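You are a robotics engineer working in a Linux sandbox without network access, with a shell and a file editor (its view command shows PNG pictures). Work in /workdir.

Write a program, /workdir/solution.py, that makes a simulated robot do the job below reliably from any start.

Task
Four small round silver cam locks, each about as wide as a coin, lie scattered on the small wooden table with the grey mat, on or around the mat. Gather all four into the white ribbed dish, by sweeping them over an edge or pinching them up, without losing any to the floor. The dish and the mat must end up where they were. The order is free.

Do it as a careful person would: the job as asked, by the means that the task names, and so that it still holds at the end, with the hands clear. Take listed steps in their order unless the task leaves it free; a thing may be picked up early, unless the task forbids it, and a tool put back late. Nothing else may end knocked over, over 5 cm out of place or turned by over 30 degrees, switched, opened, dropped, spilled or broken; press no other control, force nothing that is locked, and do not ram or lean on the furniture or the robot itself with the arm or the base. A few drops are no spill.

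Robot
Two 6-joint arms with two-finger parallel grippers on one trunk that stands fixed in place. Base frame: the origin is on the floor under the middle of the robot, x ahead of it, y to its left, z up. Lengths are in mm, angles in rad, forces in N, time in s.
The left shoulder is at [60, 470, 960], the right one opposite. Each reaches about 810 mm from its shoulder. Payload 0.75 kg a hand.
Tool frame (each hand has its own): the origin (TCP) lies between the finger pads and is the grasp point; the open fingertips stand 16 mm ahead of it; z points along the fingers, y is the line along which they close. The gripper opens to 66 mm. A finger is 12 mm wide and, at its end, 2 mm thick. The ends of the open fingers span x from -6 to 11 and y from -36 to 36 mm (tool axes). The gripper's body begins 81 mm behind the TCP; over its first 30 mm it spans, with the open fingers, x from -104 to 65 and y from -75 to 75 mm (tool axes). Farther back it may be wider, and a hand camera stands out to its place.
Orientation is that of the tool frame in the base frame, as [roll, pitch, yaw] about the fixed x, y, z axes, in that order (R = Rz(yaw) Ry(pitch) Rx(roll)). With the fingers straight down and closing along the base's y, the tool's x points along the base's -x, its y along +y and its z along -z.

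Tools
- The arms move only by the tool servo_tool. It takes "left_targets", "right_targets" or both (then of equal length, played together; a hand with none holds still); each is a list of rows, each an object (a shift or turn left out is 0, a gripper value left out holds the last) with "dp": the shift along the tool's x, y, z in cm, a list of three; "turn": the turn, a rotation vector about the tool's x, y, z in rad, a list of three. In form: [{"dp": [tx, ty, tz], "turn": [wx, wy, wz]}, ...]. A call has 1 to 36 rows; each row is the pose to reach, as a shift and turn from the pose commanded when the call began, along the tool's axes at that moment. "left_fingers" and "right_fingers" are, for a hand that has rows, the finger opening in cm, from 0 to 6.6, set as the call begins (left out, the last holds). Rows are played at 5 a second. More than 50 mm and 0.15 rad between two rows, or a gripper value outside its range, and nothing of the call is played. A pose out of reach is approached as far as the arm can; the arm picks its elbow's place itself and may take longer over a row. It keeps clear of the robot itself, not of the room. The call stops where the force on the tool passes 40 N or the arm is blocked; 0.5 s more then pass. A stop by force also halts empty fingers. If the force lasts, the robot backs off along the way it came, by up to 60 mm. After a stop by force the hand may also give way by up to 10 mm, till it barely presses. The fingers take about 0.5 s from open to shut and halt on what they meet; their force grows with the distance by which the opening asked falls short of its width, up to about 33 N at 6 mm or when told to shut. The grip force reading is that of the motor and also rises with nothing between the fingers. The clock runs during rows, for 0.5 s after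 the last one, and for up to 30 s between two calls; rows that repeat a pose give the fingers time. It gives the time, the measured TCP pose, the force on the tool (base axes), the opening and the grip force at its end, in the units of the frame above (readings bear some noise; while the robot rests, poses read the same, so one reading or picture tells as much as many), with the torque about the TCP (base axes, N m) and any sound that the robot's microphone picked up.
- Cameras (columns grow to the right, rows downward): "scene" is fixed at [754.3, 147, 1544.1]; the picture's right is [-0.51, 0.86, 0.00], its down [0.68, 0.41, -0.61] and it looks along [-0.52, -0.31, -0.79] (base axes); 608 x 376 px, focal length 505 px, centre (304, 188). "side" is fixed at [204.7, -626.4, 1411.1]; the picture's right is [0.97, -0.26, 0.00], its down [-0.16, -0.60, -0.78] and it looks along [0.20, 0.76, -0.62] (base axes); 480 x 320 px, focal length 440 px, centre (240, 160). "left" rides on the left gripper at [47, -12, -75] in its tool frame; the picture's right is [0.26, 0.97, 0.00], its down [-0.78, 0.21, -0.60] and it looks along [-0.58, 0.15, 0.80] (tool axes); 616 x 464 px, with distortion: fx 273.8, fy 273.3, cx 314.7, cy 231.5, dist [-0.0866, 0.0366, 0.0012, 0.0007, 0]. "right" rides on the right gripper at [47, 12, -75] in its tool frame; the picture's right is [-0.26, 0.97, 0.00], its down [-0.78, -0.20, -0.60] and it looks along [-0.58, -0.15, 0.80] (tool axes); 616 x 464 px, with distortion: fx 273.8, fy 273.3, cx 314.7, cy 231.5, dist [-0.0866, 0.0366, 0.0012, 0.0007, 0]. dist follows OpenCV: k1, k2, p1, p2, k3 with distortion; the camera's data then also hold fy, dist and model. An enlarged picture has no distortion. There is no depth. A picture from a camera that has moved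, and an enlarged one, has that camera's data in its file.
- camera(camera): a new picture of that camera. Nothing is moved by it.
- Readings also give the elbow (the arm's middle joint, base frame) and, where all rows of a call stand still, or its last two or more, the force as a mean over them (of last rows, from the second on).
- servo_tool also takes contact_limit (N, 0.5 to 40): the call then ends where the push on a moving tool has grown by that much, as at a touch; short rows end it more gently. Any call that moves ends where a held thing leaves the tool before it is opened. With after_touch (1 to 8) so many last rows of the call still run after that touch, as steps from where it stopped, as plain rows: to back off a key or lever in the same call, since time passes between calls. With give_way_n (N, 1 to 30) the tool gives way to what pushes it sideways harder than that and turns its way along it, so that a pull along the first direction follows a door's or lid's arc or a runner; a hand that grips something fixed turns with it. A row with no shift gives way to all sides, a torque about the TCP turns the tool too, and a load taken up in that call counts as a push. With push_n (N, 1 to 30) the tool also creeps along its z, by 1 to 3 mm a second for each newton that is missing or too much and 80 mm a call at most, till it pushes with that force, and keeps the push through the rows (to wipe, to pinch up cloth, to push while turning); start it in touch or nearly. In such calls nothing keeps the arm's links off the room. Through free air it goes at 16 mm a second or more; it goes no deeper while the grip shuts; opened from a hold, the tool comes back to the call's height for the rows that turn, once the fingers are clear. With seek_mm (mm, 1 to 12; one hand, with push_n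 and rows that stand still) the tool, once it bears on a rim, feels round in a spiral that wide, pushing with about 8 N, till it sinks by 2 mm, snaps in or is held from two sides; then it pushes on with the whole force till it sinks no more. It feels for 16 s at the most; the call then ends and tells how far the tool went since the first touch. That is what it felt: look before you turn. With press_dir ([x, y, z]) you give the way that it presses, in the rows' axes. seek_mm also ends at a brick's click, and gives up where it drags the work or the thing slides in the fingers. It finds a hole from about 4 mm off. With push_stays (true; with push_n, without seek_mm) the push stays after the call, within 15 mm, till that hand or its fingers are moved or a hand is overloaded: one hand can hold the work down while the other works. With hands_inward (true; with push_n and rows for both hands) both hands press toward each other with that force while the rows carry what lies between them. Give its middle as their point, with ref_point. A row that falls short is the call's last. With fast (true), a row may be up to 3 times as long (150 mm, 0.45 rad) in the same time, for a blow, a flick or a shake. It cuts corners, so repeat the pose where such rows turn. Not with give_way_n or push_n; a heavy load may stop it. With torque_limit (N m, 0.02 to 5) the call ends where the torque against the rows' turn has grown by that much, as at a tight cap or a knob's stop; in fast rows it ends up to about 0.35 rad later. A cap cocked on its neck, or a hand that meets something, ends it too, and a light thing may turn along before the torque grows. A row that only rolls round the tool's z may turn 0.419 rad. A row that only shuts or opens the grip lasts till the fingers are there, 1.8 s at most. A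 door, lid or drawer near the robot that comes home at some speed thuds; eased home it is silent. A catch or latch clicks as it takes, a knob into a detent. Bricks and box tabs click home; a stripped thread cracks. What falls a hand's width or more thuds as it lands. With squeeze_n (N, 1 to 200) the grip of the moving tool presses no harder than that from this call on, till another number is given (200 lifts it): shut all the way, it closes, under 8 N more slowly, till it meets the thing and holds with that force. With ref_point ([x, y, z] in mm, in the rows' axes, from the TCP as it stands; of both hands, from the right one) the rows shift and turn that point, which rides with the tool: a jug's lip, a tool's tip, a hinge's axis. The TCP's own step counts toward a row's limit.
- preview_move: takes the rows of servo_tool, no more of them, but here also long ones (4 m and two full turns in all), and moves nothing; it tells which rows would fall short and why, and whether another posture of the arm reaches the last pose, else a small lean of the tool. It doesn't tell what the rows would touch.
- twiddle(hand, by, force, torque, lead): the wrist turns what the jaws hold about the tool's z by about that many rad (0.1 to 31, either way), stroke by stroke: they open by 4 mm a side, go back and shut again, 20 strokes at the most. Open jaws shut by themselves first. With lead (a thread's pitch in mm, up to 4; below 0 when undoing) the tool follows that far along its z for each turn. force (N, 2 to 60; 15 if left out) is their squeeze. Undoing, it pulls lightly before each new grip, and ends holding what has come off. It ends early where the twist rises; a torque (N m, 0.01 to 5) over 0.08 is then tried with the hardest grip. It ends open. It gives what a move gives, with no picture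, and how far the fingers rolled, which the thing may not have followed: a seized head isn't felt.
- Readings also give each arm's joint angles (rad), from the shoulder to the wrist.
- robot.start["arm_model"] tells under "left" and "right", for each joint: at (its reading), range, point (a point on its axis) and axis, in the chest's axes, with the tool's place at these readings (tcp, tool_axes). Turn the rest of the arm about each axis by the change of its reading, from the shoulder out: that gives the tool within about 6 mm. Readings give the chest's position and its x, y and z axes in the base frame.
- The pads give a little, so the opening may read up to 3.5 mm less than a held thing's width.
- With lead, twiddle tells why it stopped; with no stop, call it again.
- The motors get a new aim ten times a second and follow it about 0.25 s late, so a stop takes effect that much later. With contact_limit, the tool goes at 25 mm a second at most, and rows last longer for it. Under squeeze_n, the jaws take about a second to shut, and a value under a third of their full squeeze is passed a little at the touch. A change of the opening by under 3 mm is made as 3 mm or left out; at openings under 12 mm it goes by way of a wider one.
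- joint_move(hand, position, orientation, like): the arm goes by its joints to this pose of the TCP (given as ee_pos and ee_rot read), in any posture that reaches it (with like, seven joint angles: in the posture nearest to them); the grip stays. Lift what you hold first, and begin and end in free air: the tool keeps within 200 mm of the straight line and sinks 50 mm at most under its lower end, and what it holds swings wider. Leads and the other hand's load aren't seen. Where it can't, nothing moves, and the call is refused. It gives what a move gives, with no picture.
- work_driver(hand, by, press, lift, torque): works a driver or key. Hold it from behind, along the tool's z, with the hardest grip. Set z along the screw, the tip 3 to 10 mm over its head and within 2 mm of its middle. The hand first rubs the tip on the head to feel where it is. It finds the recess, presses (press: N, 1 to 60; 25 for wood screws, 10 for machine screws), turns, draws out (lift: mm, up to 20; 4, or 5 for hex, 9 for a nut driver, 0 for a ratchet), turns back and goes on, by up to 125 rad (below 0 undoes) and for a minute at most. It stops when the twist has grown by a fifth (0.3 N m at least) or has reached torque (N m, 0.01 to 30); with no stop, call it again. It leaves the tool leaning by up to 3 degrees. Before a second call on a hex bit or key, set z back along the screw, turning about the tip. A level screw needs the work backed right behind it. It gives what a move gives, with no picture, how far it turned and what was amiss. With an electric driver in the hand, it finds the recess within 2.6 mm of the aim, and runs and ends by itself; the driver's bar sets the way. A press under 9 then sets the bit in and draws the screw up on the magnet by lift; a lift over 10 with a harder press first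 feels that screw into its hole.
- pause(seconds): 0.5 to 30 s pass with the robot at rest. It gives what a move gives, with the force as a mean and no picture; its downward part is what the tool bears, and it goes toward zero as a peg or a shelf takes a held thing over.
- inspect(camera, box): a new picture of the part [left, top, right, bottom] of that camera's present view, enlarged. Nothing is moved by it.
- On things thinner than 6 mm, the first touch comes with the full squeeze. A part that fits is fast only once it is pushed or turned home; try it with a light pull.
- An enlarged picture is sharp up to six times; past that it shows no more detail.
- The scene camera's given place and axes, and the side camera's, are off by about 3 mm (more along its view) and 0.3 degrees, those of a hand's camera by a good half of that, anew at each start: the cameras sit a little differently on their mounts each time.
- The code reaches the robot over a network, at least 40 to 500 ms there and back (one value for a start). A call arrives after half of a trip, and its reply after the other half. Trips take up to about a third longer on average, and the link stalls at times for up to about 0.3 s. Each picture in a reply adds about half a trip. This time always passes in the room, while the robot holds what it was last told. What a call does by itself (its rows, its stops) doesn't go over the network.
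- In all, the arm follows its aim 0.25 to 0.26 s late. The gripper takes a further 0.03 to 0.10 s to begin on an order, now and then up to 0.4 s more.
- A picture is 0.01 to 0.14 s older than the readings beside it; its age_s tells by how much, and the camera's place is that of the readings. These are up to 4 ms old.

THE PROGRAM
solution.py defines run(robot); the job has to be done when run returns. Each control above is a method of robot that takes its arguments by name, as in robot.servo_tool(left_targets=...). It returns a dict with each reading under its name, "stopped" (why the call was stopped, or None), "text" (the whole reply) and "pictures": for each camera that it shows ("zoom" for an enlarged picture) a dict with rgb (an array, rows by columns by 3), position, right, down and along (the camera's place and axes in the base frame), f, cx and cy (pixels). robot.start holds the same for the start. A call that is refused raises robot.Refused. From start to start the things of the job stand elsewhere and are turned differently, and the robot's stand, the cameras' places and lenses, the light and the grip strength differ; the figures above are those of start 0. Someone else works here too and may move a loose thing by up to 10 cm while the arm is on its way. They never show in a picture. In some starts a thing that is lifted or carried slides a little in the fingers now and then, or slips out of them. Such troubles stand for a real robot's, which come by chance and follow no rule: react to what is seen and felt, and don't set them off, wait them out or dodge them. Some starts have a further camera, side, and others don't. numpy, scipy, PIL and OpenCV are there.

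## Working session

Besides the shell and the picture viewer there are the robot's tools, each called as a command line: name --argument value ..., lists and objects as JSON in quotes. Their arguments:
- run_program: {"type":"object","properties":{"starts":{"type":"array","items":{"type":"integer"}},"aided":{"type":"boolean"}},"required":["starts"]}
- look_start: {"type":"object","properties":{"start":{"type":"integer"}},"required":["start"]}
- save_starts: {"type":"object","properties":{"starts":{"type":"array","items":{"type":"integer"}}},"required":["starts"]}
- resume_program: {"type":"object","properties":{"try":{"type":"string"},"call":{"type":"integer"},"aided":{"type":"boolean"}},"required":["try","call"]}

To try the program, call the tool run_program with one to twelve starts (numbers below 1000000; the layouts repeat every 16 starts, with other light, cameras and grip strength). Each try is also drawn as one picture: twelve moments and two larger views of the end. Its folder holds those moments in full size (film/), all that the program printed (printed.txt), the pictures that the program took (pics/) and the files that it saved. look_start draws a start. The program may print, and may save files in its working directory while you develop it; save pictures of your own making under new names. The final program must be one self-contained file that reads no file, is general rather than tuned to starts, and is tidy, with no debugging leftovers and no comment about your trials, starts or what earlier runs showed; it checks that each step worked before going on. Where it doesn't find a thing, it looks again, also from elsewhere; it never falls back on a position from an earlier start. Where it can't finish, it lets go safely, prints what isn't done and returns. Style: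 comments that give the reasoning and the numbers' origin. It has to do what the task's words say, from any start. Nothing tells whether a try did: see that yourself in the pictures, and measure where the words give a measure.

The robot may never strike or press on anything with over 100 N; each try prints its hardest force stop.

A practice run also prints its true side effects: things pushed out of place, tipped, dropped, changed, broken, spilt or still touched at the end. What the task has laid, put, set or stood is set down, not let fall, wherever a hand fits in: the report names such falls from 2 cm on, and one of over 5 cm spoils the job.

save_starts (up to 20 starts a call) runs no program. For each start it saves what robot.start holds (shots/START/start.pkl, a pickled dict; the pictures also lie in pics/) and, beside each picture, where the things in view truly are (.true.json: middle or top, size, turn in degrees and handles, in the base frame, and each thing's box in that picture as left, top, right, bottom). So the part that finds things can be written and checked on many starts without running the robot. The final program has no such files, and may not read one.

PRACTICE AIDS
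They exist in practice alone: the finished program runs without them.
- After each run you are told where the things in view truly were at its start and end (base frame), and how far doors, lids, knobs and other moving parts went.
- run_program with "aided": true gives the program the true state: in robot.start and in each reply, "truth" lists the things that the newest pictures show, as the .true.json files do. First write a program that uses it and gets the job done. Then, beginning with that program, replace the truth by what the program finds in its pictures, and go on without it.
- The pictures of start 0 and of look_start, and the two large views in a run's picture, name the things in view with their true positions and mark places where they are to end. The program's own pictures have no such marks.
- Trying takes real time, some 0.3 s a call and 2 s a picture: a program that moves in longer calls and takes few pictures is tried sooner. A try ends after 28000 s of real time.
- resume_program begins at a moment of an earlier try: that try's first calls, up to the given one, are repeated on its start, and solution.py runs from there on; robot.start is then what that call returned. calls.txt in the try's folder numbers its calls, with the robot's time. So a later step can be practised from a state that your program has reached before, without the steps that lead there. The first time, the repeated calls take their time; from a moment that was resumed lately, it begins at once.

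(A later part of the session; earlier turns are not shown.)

```bash
cd /workdir; ls; cat build.sh; cat ed.py; wc -l src/*.py; cat src/a_head.py src/b_vision.py
```

```text
an1.py
an2.py
an3.py
an4.py
an5.py
build.sh
dbg.py
ds
ds.py
ed.py
exp_drop.py
exp_slip.py
kin.py
main.py
main_old.py
mont.py
old_crosses.py
pics
rs.py
runs
shots
solution.py
src
start0
summ.py
t1.py
t10.py
t11.py
t12.py
t13.py
t14.py
t15.py
t16.py
t17.py
t18.py
t19.py
t2.py
t20.py
t21.py
t22.py
t23.py
t24.py
t25.py
t26.py
t27.py
t28.py
t29.py
t3.py
t30.py
t4.py
t5.py
t6.py
t7.py
t8.py
t9.py
v
vis.py
#!/bin/bash
# build.sh [dbg]: concatenates src into main.py, and into solution.py (with the logging wrapper if asked)
cd /workdir; cat src/[a-y]_*.py > main.py
if [ -n "$1" ]; then cat main.py $@ > solution.py; else cp main.py solution.py; fi
def sub(f,old,new):
    s=open(f).read(); assert s.count(old)==1,(f,old,s.count(old)); open(f,'w').write(s.replace(old,new))
def between(f,a,b,new):
    s=open(f).read(); i=s.index(a); j=s.index(b,i) if b else len(s); open(f,'w').write(s[:i]+new+s[j:])
H,V,C,A,P,J=['src/'+n+'.py' for n in 'a_head b_vision c_locks d_arm e_plan f_job'.split()]
   44 src/a_head.py
  210 src/b_vision.py
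  129 src/c_locks.py
  189 src/d_arm.py
  157 src/e_plan.py
  283 src/f_job.py
 1012 total
"""Pinch up the four cam locks one by one and set them down in the ribbed dish.

The fixed cameras tell where things lie. The arms read their own pose only to some millimetres and
degrees, so each pinch and each set-down is aimed anew with the hand's camera, whose error is the
fingers' error and cancels out. Lengths are in mm, angles in rad.
"""
from collections import namedtuple
from contextlib import contextmanager, suppress
from functools import partial

import cv2
import numpy as np
from scipy import ndimage
from scipy.optimize import minimize
from scipy.spatial.transform import Rotation

UP = np.array([0.0, 0.0, 1.0])

# The things of the job, measured in enlarged pictures.
LOCKS = 4
LOCK_RADIUS, LOCK_HEIGHT, CHAMFER = 7.4, 12.0, 1.2
MAT_THICKNESS = 8.0
RIM_RADIUS, RIM_TUBE = 42.8, 2.5      # the rim is a round bead; a dish's place is the bead's middle
RIM_HEIGHT = 44.0                     # bead above the table
DISH_DEPTH = 36.0                     # bead above the dish's floor
DISH_INSIDE, DISH_FOOT = 38.5, 43.5   # radius of the wall inside, and outside at the foot


def unit(v):
    return v / np.linalg.norm(v, axis=-1, keepdims=True)


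def level(angle):
    """Horizontal unit vector(s) with this heading."""
    return np.stack([np.cos(angle), np.sin(angle), np.zeros_like(angle)], -1)


def apart(a, b):
    """Horizontal distance."""
    return np.linalg.norm((np.asarray(a) - np.asarray(b))[..., :2], axis=-1)


def at_height(point, z):
    return np.array([point[0], point[1], z])

# ---------------------------------------------------------------------------------------- pictures

def project(pic, points):
    """Pixels of base-frame points; what lies behind or far beside the camera falls off the picture."""
    d = np.asarray(points, float) - pic["position"]
    depth = np.maximum(d @ pic["along"], 1e-3)
    x, y = np.clip(d @ pic["right"] / depth, -3, 3), np.clip(d @ pic["down"] / depth, -3, 3)
    if "dist" in pic:
        k1, k2, p1, p2, k3 = pic["dist"]
        r = x * x + y * y
        g = 1 + r * (k1 + r * (k2 + r * k3))
        x, y = (x * g + 2 * p1 * x * y + p2 * (r + 2 * x * x),
                y * g + p1 * (r + 2 * y * y) + 2 * p2 * x * y)
    return np.stack([pic["cx"] + pic["f"] * x, pic["cy"] + pic.get("fy", pic["f"]) * y], -1)


def colours(pic, points):
    """The picture's colours at a 2-D array of points, NaN where they are out of view."""
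    uv = (project(pic, points) - 0.5).astype(np.float32)
    return cv2.remap(pic["rgb"].astype(np.float32), uv[..., 0], uv[..., 1], cv2.INTER_LINEAR,
                     borderMode=cv2.BORDER_CONSTANT, borderValue=(np.nan,) * 3)


def pixel_size(pic, point):
    return (point - pic["position"]) @ pic["along"] / pic["f"]


def level_grid(centre, half, step):
    """Square of points in the horizontal plane through centre; sampling it gives a view from above."""
    g = np.arange(-round(half / step), round(half / step) + 1) * step
    x, y = np.meshgrid(g, g)
    return centre + np.stack([x, y, 0 * x], -1)


def along_sight(pic, points, z):
    """Where the lines of sight to points cross this height."""
    sight = points - pic["position"]
    return pic["position"] + sight * (z - pic["position"][2]) / sight[..., 2:]


def peaks(score, radius, least):
    """(row, column) of the local maxima above least, the best first."""
    found = np.argwhere((score == ndimage.maximum_filter(score, 2 * radius + 1)) & (score > least))
    return sorted(map(tuple, found), key=lambda at: -score[at])


def enlarge(robot, camera, view, point, half):
    """Enlarged picture of the surroundings of a point, or None if they are out of this view."""
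    frame = np.array(view["rgb"].shape[1::-1])
    around = project(view, point + half * np.vstack([level(np.arange(8) * np.pi / 4), UP / 4, -UP / 4]))
    low, high = np.maximum(around.min(0), 0), np.minimum(around.max(0), frame)
    if (high - low).min() < 6:
        return None
    size = frame * np.clip(((high - low) / frame).max(), 1 / 6, 1)      # sharp up to six times
    corner = np.clip((low + high - size) / 2, 0, frame - size)
    box = [int(v) for v in np.r_[corner, corner + size].round()]
    return robot.inspect(camera=camera, box=box)["pictures"]["zoom"]


# ------------------------------------------------------------------------------------------- table

class Outline:
    """The convex outline of some points, seen from above."""

    def __init__(self, points):
        self.corners = cv2.convexHull(points[:, :2].astype(np.float32))[:, 0]
        self.area = cv2.contourArea(self.corners)
        self.inward = unit((np.roll(self.corners, -1, 0) - self.corners)[:, ::-1] * (-1, 1))

    def depths(self, points):
        """How far points are inside of each side."""
        return points[..., :2] @ self.inward.T - (self.corners * self.inward).sum(1)

    def within(self, points):
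        return self.depths(points).min(-1)


class Table:
    """What has been seen of the wooden top that the dish stands on, and of the mat on it."""

    def __init__(self, dish):
        self.centre = dish - RIM_HEIGHT * UP
        self.top = Outline(dish + 80 * level(np.arange(12) * np.pi / 6))
        self.mat, self.mat_seen = self.top, 0.0         # until the mat is seen, it may be anywhere

    def ground(self, points):
        return self.centre[2] + MAT_THICKNESS * (self.mat.within(points) > 0)

    def extend(self, pic, dish):
        """Add what a picture shows; returns the top's outline in that picture, or None."""
        grid = level_grid(self.centre, 480, 4)
        red, green, blue = colours(pic, grid).transpose(2, 0, 1) + 1
        steep = apart(grid, pic["position"]) < 1.3 * (pic["position"] - grid)[..., 2]   # or shelves behind join in
        lit, known = (red > 45) & (green > 0.58 * red), steep & (self.top.within(grid) > 0)   # not black, not red
        if (lit & known).sum() < 100:
            return None
        # Wood has 0.5 to 0.7 as much blue as red, by the colour cast; the grey mat 1.4 times wood's share.
        brown = blue / red < 1.18 * min(np.percentile((blue / red)[lit & known], 20), 0.72)
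        parts, _ = ndimage.label(ndimage.binary_opening(steep & lit & brown, iterations=2))
        wood = grid[np.isin(parts, parts[known & (parts > 0)])][:, :2]
        if len(wood) < 100:
            return None
        self.top = Outline(np.vstack([self.top.corners, wood]))
        grey = lit & ~brown & (self.top.within(grid) > 6) & ~behind_dish(pic, grid, dish, 8)
        parts, count = ndimage.label(ndimage.binary_opening(grey, iterations=4))
        for part in range(1, count + 1):
            patch = Outline(cv2.boxPoints(cv2.minAreaRect(grid[parts == part][:, :2].astype(np.float32))))
            area = np.sum(parts == part) * 4 ** 2
            if area > max(0.7 * patch.area, 120 ** 2, 1.5 * self.mat_seen):     # a rectangle, and much more of it
                self.mat, self.mat_seen = patch, area
        if not self.mat_seen:
            self.mat = self.top
        return Outline(wood)

    def tiles(self, size):
        """Middles of squares that cover the top, from the middle outward."""
        low, high = self.top.corners.min(0), self.top.corners.max(0)
        count = np.maximum(np.ceil((high - low) / size - 0.1), 1).astype(int)
        middles = [at_height(low + (high - low) * (np.array(index) + 0.5) / count, self.centre[2])
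                   for index in np.ndindex(*count)]
        return sorted(middles, key=lambda middle: apart(middle[:2], (low + high) / 2))


# -------------------------------------------------------------------------------------------- dish

# lean: how the picture shows it turned, which is the camera's error; share: of its outline that shows
Dish = namedtuple("Dish", "centre lean share")


def behind_dish(pic, points, dish, margin):
    """Which points of the table lie under the dish, or are hidden by it from this camera."""
    return np.any([apart(along_sight(pic, points, dish[2] - drop), dish) < RIM_RADIUS + margin
                   for drop in np.linspace(0, dish[2] - points[..., 2].mean(), 4)], 0)


def dish_edges(pic, centre, lean):
    """The dish's clear edges: points on them, and normals toward their darker side.

    Where the outer wall faces the camera, they are the rim against the inside and the foot;
    elsewhere it is the rim against the table.
    """
    up, out = lean.apply(UP), lean.apply(level(np.linspace(0, 2 * np.pi, 72, endpoint=False)))
    points, normals = [], []
    for radius, drop, side, facing in ((RIM_RADIUS, 0, 1, False), (RIM_RADIUS, 0, -1, True),
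                                       (DISH_FOOT - RIM_TUBE, RIM_HEIGHT - 3, 1, True)):
        ring = centre + radius * out - drop * up
        view = unit(pic["position"] - ring)
        normal = side * unit(np.cross(np.cross(up, out), view))
        use = ((view * out).sum(1) > 0.2) == facing
        points.append((ring + RIM_TUBE * normal)[use])
        normals.append(normal[use])
    return np.vstack(points), np.vstack(normals)


def fit_dish(pic, centre):
    """Pull the dish's outline onto the picture's edges; its known size gives the distance."""
    size, lean = pixel_size(pic, centre), Rotation.identity()
    step = max(0.25, size / 2)
    for reach in (9, 6, 4, 2.5, 2.5, 2.5):
        points, normals = dish_edges(pic, centre, lean)
        offsets = np.arange(-reach - 2 * step, reach + 2.5 * step, step)
        rgb = colours(pic, points[:, None] + offsets[:, None] * normals[:, None])
        if np.isfinite(rgb).mean() < 0.2:
            return Dish(centre, lean, 0.0)
        white = np.log(rgb[..., 2] + 10)                    # blue parts white from wood best
        light = rgb[..., 0] / (np.nanpercentile(rgb[..., 0], 85) + 1)   # rules out edges of the black fingers
        fall = np.nan_to_num(white[:, :-4] - white[:, 4:]) * (light[:, :-4] > 0.45) * (light[:, 4:] > 0.3)
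        use = fall.max(1) > 0.1
        near = np.maximum(fall - 0.6 * fall.max(1, keepdims=True), 0)
        near *= abs(np.arange(fall.shape[1]) - fall.argmax(1)[:, None]) <= 3
        shift = ((near * offsets[2:-2]).sum(1) / np.maximum(near.sum(1), 1e-9))[use]
        # The unknowns are a shift and a turn, the latter in mm at the rim; the turn is drawn toward zero.
        effect = np.hstack([normals, np.cross(points - centre, normals)[:, :2] / RIM_RADIUS])[use]
        so_far, pull = np.r_[0, 0, 0, lean.as_rotvec()[:2] * RIM_RADIUS], np.diag([1e-5] * 3 + [0.2] * 2)
        change = np.zeros(5)
        for scale in np.linspace(reach, max(reach / 4, 0.6), 8):        # edges that stay far off count ever less
            weighted = effect.T / (1 + ((effect @ change - shift) / scale) ** 2)
            change = np.linalg.solve(weighted @ effect + pull, weighted @ shift - pull @ so_far)
        centre, lean = centre + change[:3], Rotation.from_rotvec(np.r_[(so_far + change)[3:] / RIM_RADIUS, 0])
    return Dish(centre, lean, np.sum(abs(effect @ change - shift) < max(0.8, 0.6 * size)) / len(points))


def dish_guesses(pic, around, half, heights):
    """Places where a white ring of the rim's size shows at one of these heights, the best first."""
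    step = 2.0
    off = apart(level_grid(np.zeros(3), 54, step), np.zeros(3)) - RIM_RADIUS
    window = (abs(off) < 10) / np.sum(abs(off) < 10)
    ring = np.exp(-0.5 * (off / 2.5) ** 2)
    ring -= (ring * window).sum()
    ring *= window / np.sqrt((ring ** 2 * window).sum())
    guesses = []
    for z in heights:
        grid = level_grid(at_height(around, z), half + 54, step)
        white = np.log(colours(pic, grid)[..., 2] + 20)
        if np.isfinite(white).any():
            white = np.nan_to_num(white - np.nanmedian(white))
            variance = cv2.filter2D(white ** 2, -1, window) - cv2.filter2D(white, -1, window) ** 2
            score = cv2.filter2D(white, -1, ring) / np.sqrt(np.maximum(variance, 0) + 0.05 ** 2)
            score[abs(grid - around)[..., :2].max(-1) > half] = 0
            guesses += [(score[at], grid[at]) for at in peaks(score, 15, 0.12)[:3]]
    return [place for _, place in sorted(guesses, key=lambda guess: -guess[0])]


def find_dish(pic, around, half, heights):
    """The best fitting dish in this picture."""
    fits = [fit_dish(pic, guess) for guess in dish_guesses(pic, around, half, heights)[:8]] if pic else []
    fits = [dish for dish in fits if min(heights) - 30 < dish.centre[2] < max(heights) + 30
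            and unit(pic["position"] - dish.centre)[2] > 0.25]          # seen edge on, any line would fit
    return max(fits + [Dish(around, Rotation.identity(), 0.0)], key=lambda dish: dish.share)
```

```bash
cd /workdir; cat src/c_locks.py src/d_arm.py
```

```text
# ------------------------------------------------------------------------------------------- locks

# match: the share of its edges that show, and up to 0.2 for its cross
Lock = namedtuple("Lock", "middle axis match")
LIKELY, SURE = 0.52, 0.65             # a corner of the mat or of a finger matches up to 0.5


def edge_field(rgb, sigma):
    """Sharp edges as complex numbers: twice their direction, and a length that levels off at 1.

    Polished metal may be lighter or darker than its ground, so an edge's sign is dropped.
    Soft shadows are taken out as what a wider blur leaves.
    """
    seen = np.isfinite(rgb[..., 0])
    nearest = ndimage.distance_transform_edt(~seen, return_distances=False, return_indices=True)
    shade = np.log(rgb[tuple(nearest)] + 10)
    gy, gx = np.gradient(cv2.GaussianBlur(shade, (0, 0), sigma) - cv2.GaussianBlur(shade, (0, 0), 3 * sigma), axis=(0, 1))
    power = (gx ** 2 + gy ** 2).sum(-1)
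    return ((gx + 1j * gy) ** 2).sum(-1) / (power + 4 * np.median(power[seen]) + 1e-9) * seen


def lock_edges(axis, sight, across):
    """A lock's visible edges as complex places across the line of sight, and their weights."""
    def flat(points):
        return points @ across / (1 + points @ sight / (sight @ sight))
    near = axis if axis @ sight < 0 else -axis
    beside = unit(np.cross(near, sight + 1e-3))
    angle = np.linspace(0, 2 * np.pi, 73)[:, None]
    out = np.cos(angle) * beside + np.sin(angle) * np.cross(near, beside)
    end, shoulder = near * LOCK_HEIGHT / 2, near * (LOCK_HEIGHT / 2 - CHAMFER)
    along = np.linspace(-1, 1, 15)[:, None] * shoulder
    lines = [(end + (LOCK_RADIUS - CHAMFER) * out, near + 0 * out), (shoulder + LOCK_RADIUS * out, out + near),
             (-shoulder + LOCK_RADIUS * out, out), (-end + (LOCK_RADIUS - CHAMFER) * out, out - near),
             (along + LOCK_RADIUS * beside, near + 0 * along), (along - LOCK_RADIUS * beside, near + 0 * along)]
    places = np.concatenate([flat((points[1:] + points[:-1]) / 2) for points, _ in lines])
    steps = np.concatenate([np.diff(flat(points)) * (facing[1:] @ sight < 0) for points, facing in lines])
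    return places, -steps.conj() ** 2 / (abs(steps) + 1e-9) / abs(steps).sum()


def near_end(pic, lock):
    """The middle of the lock's end that faces the camera."""
    return lock.middle + LOCK_HEIGHT / 2 * lock.axis * np.sign(lock.axis @ (pic["position"] - lock.middle))


def weigh_face(pic, lock):
    """Mend a match by that end's looks: a dark cross counts for it, red paint or a black finger against."""
    ring = Rotation.align_vectors([lock.axis], [UP])[0].apply(level(np.arange(16) * np.pi / 8))
    rgb = colours(pic, near_end(pic, lock) + np.array([0.5 * ring, 5.3 * ring]))
    cross, metal = np.median(np.nan_to_num(rgb), axis=1) + 10
    if metal[1] < 0.6 * metal[0] or metal.mean() < 0.3 * (np.percentile(pic["rgb"][::8, ::8], 75) + 10):
        return lock._replace(match=0.0)
    return lock._replace(match=lock.match + 0.2 * np.clip(np.log(metal.sum() / cross.sum()) / 0.5, 0, 1))


def fit_lock(pic, middle, reach):
    """The lock within reach of this point, by its edges; its size gives the distance."""
    if pic is None:
        return Lock(middle, UP, 0.0)
    step = 0.2
    sight = middle - pic["position"]
    right = unit(np.cross(sight, pic["down"]))
    across = right + 1j * np.cross(unit(sight), right)
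    half = round((reach + 12) / step)
    plane = step * (np.arange(-half, half) + 1j * np.arange(-half, half)[:, None])
    rgb = colours(pic, middle + (plane[..., None] * across.conj()).real)
    if np.isfinite(rgb).mean() < 0.5:
        return Lock(middle, UP, 0.0)
    field = edge_field(rgb, max(0.25, 0.8 * pixel_size(pic, middle)) / step)
    spectrum = np.fft.fft2(field)

    def slide(size, axis):
        """The best place for the edges of a lock in one pose."""
        places, weights = lock_edges(axis, sight, across)
        rows, columns = (np.round(part * size / step).astype(int) for part in (places.imag, places.real))
        pattern = np.zeros_like(field)
        np.add.at(pattern, (rows, columns), weights.conj())
        score = np.fft.ifft2(spectrum * np.fft.fft2(pattern).conj()).real * (abs(plane) <= reach)
        return score.max(), plane.flat[score.argmax()], size, axis

    def refine(place, size, axis):
        """Mend place and size, and the axis too, since the camera's lean is some degrees off."""
        def pose(m):
            turn = Rotation.from_rotvec((m[3] * across.real + m[4] * across.imag + m[5] * unit(sight)) / 5)
            return place + m[0] + 1j * m[1], size + m[2] / 8, turn.apply(axis)

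        def misfit(m):
            at, scale, leaning = pose(m)
            places, weights = lock_edges(leaning, sight, across)
            at = (at + scale * places) / step
            return 0.03 * m[3:] @ m[3:] - (ndimage.map_coordinates(field, [at.imag + half, at.real + half], order=1) @ weights).real

        fit = minimize(misfit, np.zeros(6), method="Nelder-Mead",
                       options={"initial_simplex": 0.3 * np.eye(7, 6, -1), "xatol": 0.03, "fatol": 0.002})
        at, scale, leaning = pose(fit.x)
        return Lock(pic["position"] + (sight + (at * across.conj()).real) / scale, leaning, -fit.fun)

    def best(axes):
        starts = sorted((slide(size, axis) for axis in axes for size in (0.95, 1, 1.05)), key=lambda start: -start[0])
        return max((weigh_face(pic, refine(*start[1:])) for start in starts[:4]), key=lambda lock: lock.match)

    lock = best([UP, *level(np.arange(18) * np.pi / 18)])               # standing or lying
    if 0.3 < lock.match < SURE:
        leaning = best(unit(UP + level(np.arange(16) * np.pi / 8)))     # on a wall, or on the mat's edge
        return leaning if leaning.match > SURE else lock
    return lock


def find_locks(pic, centre, half, wanted=None, least=LIKELY):
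    """The locks near the horizontal plane through centre; wanted masks the places to try."""
    step = 0.5
    grid = level_grid(centre, half + 10, step)
    rgb = colours(pic, grid) if pic else np.nan
    if np.isfinite(rgb).mean() < 0.02:
        return []
    field = edge_field(rgb, max(0.4, 0.8 * pixel_size(pic, centre)) / step)
    # Around a lock edges run every way and cancel; along the mat's border or the grain they add up.
    mixed = ndimage.gaussian_filter(abs(field), 9) - abs(ndimage.gaussian_filter(field, 9))
    mixed *= (abs(grid - centre).max(-1) <= half) & (wanted(grid) if wanted else True)
    fits = []
    while mixed.max() > 0.33 and len(fits) < 16:
        tried = grid[np.unravel_index(mixed.argmax(), mixed.shape)]
        lock = fit_lock(pic, tried, 8)
        places = along_sight(pic, np.array([lock.middle, near_end(pic, lock)]), centre[2])
        mixed *= (apart(grid, tried) > 9) & ((apart(grid, places[0]) > 12) | (lock.match < LIKELY))
        fits.append((lock, places))
    return [lock for lock, places in fits if lock.match > least         # fits that share a middle or an end are one lock
            and not any(rival.match > lock.match and apart(places, at).min() < 10 for rival, at in fits)]


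# --------------------------------------------------------------------------------------------- arm

WRIST_TO_TCP, ARM_LINK = 200.0, 303.0         # from the arm's model; upper arm and forearm are about equal
# How far a joint's command has to run ahead before friction lets the joint follow, for a falling
# and a rising angle. The shoulder's is the large one. These are first values; the moves tune them.
FIRST_LEAD = np.array([[-2.5, -50, -14, -4, -8, -4], [2.5, -5, 3, 4, 4, 4]]) / 1000
NO_MOVE = 0.0012                      # a joint's step that shifts the fingers by well under 1 mm
EMPTY, OVERFULL = 6.0, 21.0           # one lock between the fingers reads 10 to 19, as it is turned


class Interrupted(Exception):
    """A step did not go as planned; the job takes a new look at the table."""


def attitude(heading, tilt, bank=0.0):
    """Tool axes: fingers leaning by tilt toward heading and closing across it, camera behind them."""
    return Rotation.from_euler("xyz", [bank, np.pi - tilt, heading]).as_matrix()


def turn_between(start, end):
    """Rotation vector from one set of tool axes to another, in the former's axes."""
    return Rotation.from_matrix(start.T @ end).as_rotvec()


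def straight(start, end, step):
    """Poses (TCP, tool axes) from one to another, about step mm apart; a turn counts at 250 mm."""
    shift, turn = end[0] - start[0], turn_between(start[1], end[1])
    count = int(np.clip(np.ceil(max(np.linalg.norm(shift), 250 * np.linalg.norm(turn)) / step), 1, 28))
    return [(start[0] + part * shift, start[1] @ Rotation.from_rotvec(part * turn).as_matrix())
            for part in np.arange(1, count + 1) / count]


class Arm:
    """One arm, with straight moves that make up for the friction in its joints."""

    def __init__(self, robot, side):
        self.robot, self.side = robot, side
        model, chest = robot.start["arm_model"][side], np.array(robot.start["chest position"])
        self.used = [j for j, axis in enumerate(model["axis"]) if np.any(axis)]
        self.model_angles = np.array(model["at"])[self.used]
        self.pivots = np.array(model["point"])[self.used] + chest
        self.joint_axes = unit(np.array(model["axis"])[self.used])
        self.model_tcp = model["tcp"] + chest
        self.model_tool = Rotation.from_matrix(np.transpose(model["tool_axes"])).as_matrix()
        self.shoulder = self.pivots[1]
        self.lead = FIRST_LEAD.copy()
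        self.read(robot.start)
        self.command = self.first_angles = self.angles
        self.mount = dict(robot.start["pictures"][side])                # the hand's camera, in tool axes
        self.mount["position"] = self.mount["position"] - self.tcp
        for key in ("position", "right", "down", "along"):
            self.mount[key] = self.mount[key] @ self.axes

    def forward(self, angles):
        """The TCP, the tool's axes and the Jacobian at these joint angles."""
        turns = Rotation.from_rotvec(self.joint_axes * (angles - self.model_angles)[:, None]).as_matrix()
        frame, shift, pivots, axes = np.eye(3), np.zeros(3), [], []
        for turn, pivot, axis in zip(turns, self.pivots, self.joint_axes):
            pivots.append(frame @ pivot + shift)
            axes.append(frame @ axis)
            shift, frame = shift + frame @ (pivot - turn @ pivot), frame @ turn
        tcp = frame @ self.model_tcp + shift
        return tcp, frame @ self.model_tool, np.hstack([np.cross(axes, tcp - pivots), axes]).T

    def inverse(self, tcp, axes, angles):
        """The joint angles for a pose, in the posture nearest to the given ones."""
        for _ in range(25):
            at, now, jacobian = self.forward(angles)
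            step = np.linalg.lstsq(jacobian, np.r_[tcp - at, now @ turn_between(now, axes)], rcond=None)[0]
            angles = angles + step / max(1, abs(step).max() / 0.2)
            if abs(step).max() < 1e-5:
                break
        return angles

    def bearing(self, point):
        return np.arctan2(point[1] - self.shoulder[1], point[0] - self.shoulder[0])

    def posture(self, tcp, axes):
        """For poses: the distance from shoulder to wrist, the wrist's bend, and its share that is downward."""
        span = tcp - WRIST_TO_TCP * axes[..., 2] - self.shoulder
        stretch = np.linalg.norm(span, axis=-1, keepdims=True)
        elbow_up = np.sqrt(np.maximum(ARM_LINK ** 2 - stretch ** 2 / 4, 0))
        forearm = unit(span / 2 - elbow_up * unit(UP - span * span[..., 2:] / stretch ** 2))
        below = unit(np.cross(np.cross(UP, span), forearm))
        return stretch[..., 0], np.arccos(np.clip((forearm * axes[..., 2]).sum(-1), -1, 1)), (below * axes[..., 2]).sum(-1)

    def read(self, reply):
        self.tcp = np.array(reply[self.side + "_ee_pos"])
        self.axes = Rotation.from_euler("xyz", reply[self.side + "_ee_rot"]).as_matrix()
        self.angles = self.inverse(self.tcp, self.axes, np.array(reply[self.side + "_joint angles"])[self.used])
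        self.width = reply[self.side + "_width"]

    def zoom(self, point, half):
        """Enlarged picture of a point's surroundings from the hand's camera."""
        view = dict(self.mount, **{key: self.axes @ self.mount[key] for key in ("position", "right", "down", "along")})
        view["position"] += self.tcp
        return enlarge(self.robot, self.side, view, point, half)

    def play(self, commands, fingers=None, **options):
        """Send joint commands as rows, which count from the last commanded pose."""
        tcp, axes, _ = self.forward(self.command)
        options[self.side + "_targets"] = [{"dp": list((at - tcp) @ axes / 10), "turn": list(turn_between(axes, to))}
                                           for at, to, _ in map(self.forward, commands)]
        if fingers is not None:
            options[self.side + "_fingers"] = fingers / 10
        try:
            reply = self.robot.servo_tool(**options)
        except self.robot.Refused as why:
            raise Interrupted(f"the {self.side} arm's move was refused: {why}")
        self.read(reply)
        trouble = reply["stopped"] or ("out of reach" in reply["text"] and "out of reach")
        self.command = self.angles if trouble else self.inverse(*self.forward(commands[-1])[:2], self.angles)
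        if trouble:
            raise Interrupted(f"the {self.side} arm stopped: {trouble}")

    def follow(self, poses, tune=True, fingers=None):
        """Go through these poses, one a row. Only moves in free air near the table tune the leads."""
        aim = expected = self.angles
        lead, way, commands = self.command - expected, np.zeros(6), []
        for tcp, axes in poses:
            aim = self.inverse(tcp, axes, aim)
            moving = abs(aim - expected) > NO_MOVE
            way = np.where(moving, np.sign(aim - expected), way)
            lead = np.where(moving, np.where(way > 0, self.lead[1], self.lead[0]), lead)
            if not commands:
                commands.append(expected + lead)        # take up the slack first, so all joints start together
            expected = np.where(moving, aim, expected)
            commands.append(expected + lead)
        self.play(commands + commands[-1:] * 2, fingers)
        if tune:
            for row, sign in enumerate((-1, 1)):
                seen = np.clip(self.command - self.angles, FIRST_LEAD[row] - 0.02, FIRST_LEAD[row] + 0.02)
                self.lead[row] += 0.6 * (seen - self.lead[row]) * (way == sign)

    def move(self, tcp, axes, step=15.0, **options):
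        self.follow(straight((self.tcp, self.axes), (tcp, axes), step), **options)

    def settle(self, tcp, axes, step=5.0):
        """Move, and mend the miss until it is small; its height matters less."""
        for _ in range(4):
            self.move(tcp, axes, step)
            if apart(self.tcp, tcp) < 2 and abs(self.tcp[2] - tcp[2]) < 4:
                return
        if np.linalg.norm(self.tcp - tcp) > 8:
            raise Interrupted(f"the {self.side} arm doesn't get to its place")

    def insist(self, tcp, axes, step):
        """Move along a way that is known to be free; far out, friction alone can cause a stop."""
        for _ in range(3):
            try:
                self.move(tcp, axes, step, tune=False)
                if np.linalg.norm(self.tcp - tcp) < 16:
                    return
            except Interrupted as why:
                print(why)
        raise Interrupted(f"the {self.side} arm is stuck")

    def lower(self, tcp, axes):
        """The last bit down. The arm yields 2 mm a newton, so an aim just past a surface is a light touch."""
        self.move(tcp, axes, 4, tune=False)
        if self.tcp[2] > tcp[2] + 2.5:
            self.move(tcp - min(self.tcp[2] - tcp[2] - 1, 3) * UP, axes, 4, tune=False)

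    def grip(self, opening, **options):
        self.play([self.command] * 5, opening, **options)

    def holds(self):
        """Whether there is something between the shut fingers; it takes them a second to show a loss."""
        with suppress(Interrupted):
            self.grip(0)
        return self.width > EMPTY

    def park(self):
        """Put the hand beside the trunk, clear of the table and of the other arm."""
        tcp = self.shoulder + (190, -0.5 * self.shoulder[1], 90)
        axes = attitude(self.bearing(tcp), 0.15)
        if np.linalg.norm(self.tcp - tcp) < 30:
            return
        with suppress(Interrupted):
            self.insist(tcp, axes, 25)
        # A joint move sets the command outright, which stops leave unsure, and unwinds a twisted wrist.
        like = np.zeros(7)
        like[self.used] = self.inverse(tcp, axes, self.first_angles)
        with suppress(self.robot.Refused):
            self.read(self.robot.joint_move(hand=self.side, position=list(tcp), like=list(like),
                                            orientation=list(Rotation.from_matrix(axes).as_euler("xyz"))))
            self.command = self.inverse(tcp, axes, self.angles)
```

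```bash
cd /workdir; cat src/e_plan.py
```

```text
# ---------------------------------------------------------------------------------------- planning

TIP_Z, TIP_REAR, TIP_FRONT = 16.0, 9.5, -0.5  # a fingertip's edge in tool axes; +x is the camera's side
PINCH_OPENING = 32.0                  # leaves 8 mm to each side of a lock
RELEASE_OPENING = 20.0                # just frees it, so that the fingers stay slim inside the dish
EASY_STRETCH, MOST_STRETCH = 555.0, 584.0     # nearer to straight, friction reads as a push of 40 N
CARRY = 14.0                          # a carried lock passes this high over things, so that a slip is a short fall
IMPOSSIBLE = 1000.0                   # costs are roughly in mm of lost room

Held = namedtuple("Held", "middle axis up")   # a lock in the fingers and the way that was up, in tool axes


def hand_hull(opening):
    """Points on the gripper's outside, in tool axes, from its outlines in the pictures."""
    points = []
    for back in np.arange(0, 80, 4.0):
        front, rear = max(TIP_FRONT - 0.37 * back, -27), min(TIP_REAR + 0.29 * back, 29)
        outer = opening / 2 + min(2 + 0.40 * back, 27)
        points += [(x, side * y, TIP_Z - back) for x in (front, rear) for side in (-1, 1)
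                   for y in (opening / 2, (opening / 2 + outer) / 2, outer)]
    rail = [(x, y, -73) for x in (-25, 25) for y in range(-77, 78, 11)]
    camera = [(x, y, z) for x, z in ((45, -68), (65, -70), (65, -82), (65, -95)) for y in (-24, -8, 8, 24)]
    bracket = [(x, y, -98) for x in (-65, -90, -115) for y in (-22, 0, 22)]
    return np.array(points + rail + camera + bracket, float)


def laden_hull(held):
    """The same with a lock between the fingers."""
    ring = LOCK_RADIUS * level(np.arange(8) * np.pi / 4)
    lean = Rotation.align_vectors([held.axis], [UP])[0]
    lock = lean.apply(np.vstack([ring - UP * LOCK_HEIGHT / 2, ring + UP * LOCK_HEIGHT / 2]))
    return np.vstack([hand_hull(RELEASE_OPENING), held.middle + lock])


def headroom(points, dish, locks, margin, hollow=False):
    """How far a set of points (last two axes) could sink before it meets the dish or a lock.

    The things are grown sideways by margin, with steep flanks. Only a hollow dish may be entered.
    """
    def flank(gap):
        return 5 * np.maximum(gap - margin, 0)
    r = apart(points, dish)
    ground = dish[2] + RIM_TUBE - flank(np.maximum(r - RIM_RADIUS - RIM_TUBE, DISH_INSIDE - r if hollow else 0))
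    for lock in locks:
        ground = np.maximum(ground, lock[2] + LOCK_HEIGHT / 2 - flank(apart(points, lock) - LOCK_RADIUS))
    return (points[..., 2] - ground).min(-1)


def strain(arm, tcp, axes):
    """Cost of a posture. A nearly straight elbow is hard to steer; the wrist flips if straight, and ends at 2.2."""
    stretch, bend, downward = arm.posture(tcp, axes)
    return ((np.maximum(stretch - EASY_STRETCH, 0) / 8) ** 2
            + IMPOSSIBLE * ((stretch > MOST_STRETCH) | (bend < 0.35) | (downward < 0.2) | (bend > 2.0)))


def pinch_tcp(middle, axes):
    """The TCP that puts the fingertips' edges across a lock, with their lowest corner just off the ground."""
    lean = -axes[..., 2, 0, None]
    across = 4.5 - 2.5 * lean         # leaning, the pad crosses the lock's side nearer to its front
    corner = np.maximum((TIP_REAR - across) * lean, (TIP_FRONT - across) * lean)
    return middle + UP * (corner - LOCK_HEIGHT / 2 + 1.3) - across * axes[..., 0] - TIP_Z * axes[..., 2]


def plan_pinch(arm, lock, dish, mat, others, failed):
    """The best tool axes for pinching a lock, and their cost: easy to reach, and with room.

    The hand leans about as it will have to over the dish, so that the lock travels upright.
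    Closing directions that have failed at this place are avoided.
    """
    lean = np.arcsin(np.clip((apart(arm.shoulder, dish) - EASY_STRETCH) / WRIST_TO_TCP, 0.15, 0.65))
    swings, tilts = np.radians([(swing, tilt) for swing in range(-120, 121, 10) for tilt in range(-26, 53, 3)]).T
    headings = arm.bearing(lock.middle) + swings
    axes = np.array([attitude(*way) for way in zip(headings, tilts)])
    tcp, closing = pinch_tcp(lock.middle, axes), axes[..., 1]
    hull = tcp[:, None] + hand_hull(PINCH_OPENING) @ axes.transpose(0, 2, 1)
    cost = strain(arm, tcp, axes) + 4 * abs(swings) + 25 * (tilts - lean) ** 2
    cost += 0.5 * np.clip(14 - headroom(hull, dish, others, 10), 0, 30)
    cost += 10 * np.maximum(5 - headroom(hull, dish, others, 4), 0)
    cost += 30 * abs((closing @ lock.axis) * (level(headings) @ lock.axis))     # a lying lock: not aslant
    depths = mat.depths(lock.middle)
    if -24 < depths.min() < 8:        # beside the mat, no finger may land on it
        cost += 40 * (closing[:, :2] @ mat.inward[depths.argmin()]) ** 2
    for place, direction in failed:
        cost += 15 * (apart(place, lock.middle) < 12) * (closing @ direction) ** 8
    return axes[cost.argmin()], cost.min()


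def dish_spots(dish, inside):
    """Places on the dish's floor and their cost. Near the wall, a lock leaves room for the others."""
    spots = level_grid(dish - DISH_DEPTH * UP, 28, 4).reshape(-1, 3)
    spots = spots[apart(spots, dish) < 28]
    cost = 0.25 * np.maximum(20 - apart(spots, dish), 0) * (len(inside) < LOCKS - 1)
    return spots, cost + sum(0.5 * np.maximum(2 * LOCK_RADIUS + 2 - apart(spots, lock), 0) for lock in inside)


def table_spots(table, dish, locks, shoulders):
    """Places on the table and their cost: the best are flat, have free room and suit both arms."""
    spots = level_grid(table.centre, 300, 15).reshape(-1, 3)
    spots[:, 2] = table.ground(spots)
    room = np.min([table.top.within(spots) - 25, 2 * abs(table.mat.within(spots)), apart(spots, dish) - 80]
                  + [apart(spots, lock) - 15 for lock in locks], 0)
    far = np.max([apart(spots, shoulder) for shoulder in shoulders], 0)
    cost = np.maximum(45 - room, 0) + 0.1 * np.maximum(far - 660, 0)
    best = cost.argsort()[:60]
    return spots[best], cost[best]


def plan_release(arm, held, spots, spot_cost, dish, locks):
    """Where to open the fingers, as (TCP, tool axes): with the lock on a spot, or as low as there is room."""
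    hull, best, least = laden_hull(held) - held.middle, None, IMPOSSIBLE
    for way in np.radians([(s, t, b) for s in (-25, 0, 25) for t in range(-10, 51, 5) for b in (-12, 0, 12)]):
        axes = attitude(arm.bearing(spots.mean(0)) + way[0], *way[1:])
        shape = hull @ axes.T
        middles = spots - UP * shape[:, 2].min()
        cost = spot_cost + strain(arm, middles - axes @ held.middle + 25 * UP, axes)
        cost += 12 * np.arccos(np.clip((axes @ held.up)[2], -1, 1)) ** 2       # so that it stays standing
        if cost.min() < least:
            points = middles[:, None] + shape[shape[:, 2] < 60]
            drop, wary = (np.maximum(-headroom(points, dish, locks, margin, True), 0) for margin in (3, 6))
            cost += drop + 0.4 * wary
            at = cost.argmin()
            if cost[at] < least:
                best, least = (middles[at] - axes @ held.middle + drop[at] * UP, axes), cost[at]
    if best is None:
        raise Interrupted(f"the {arm.side} arm doesn't reach a place to let go")
    return best


def plan_carry(hull, start, end, dish, locks):
    """Poses from a pinch to over the dish, each as low as what lies near it allows."""
    poses = [start] + straight(start, end, 10)
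    places, heights = np.array([tcp for tcp, _ in poses]), []
    for tcp, axes in poses:
        points = tcp + hull @ axes.T
        over_mat = points[:, 2].min() - (dish[2] - RIM_HEIGHT + MAT_THICKNESS)
        heights.append(tcp[2] + CARRY - min(over_mat, headroom(points, dish, locks, 14)))
    heights = (np.array(heights) - 1.2 * apart(places[:, None], places)).max(1)      # ramps, not steps
    poses = [(at_height(tcp, z), axes) for (tcp, axes), z in zip(poses, heights)]
    return straight(start, poses[0], max(8, abs(heights[0] - start[0][2]) / 4.9)) + poses[1:]


def plan_look(arm, point, distance):
    """A pose that shows a point from as steeply above as the reach allows, clear of the fingers.

    The hand is rolled so that its camera is in front, where it gets farthest over the table.
    """
    sight = arm.mount["position"] + distance * np.array([-np.sin(0.2), 0, np.cos(0.2)])
    roll = Rotation.from_rotvec(2.6 * np.sign(arm.shoulder[1]) * UP).as_matrix()
    for tilt in np.radians(range(10, 56, 3)):
        axes = attitude(arm.bearing(point), tilt) @ roll
        tcp = point - axes @ sight
        excess = arm.posture(tcp, axes)[0] - EASY_STRETCH - 10
        if excess < 0:
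            break
    return tcp - 1.2 * max(excess, 0) * level(arm.bearing(point)), axes     # the lens is wide enough for the rest
```

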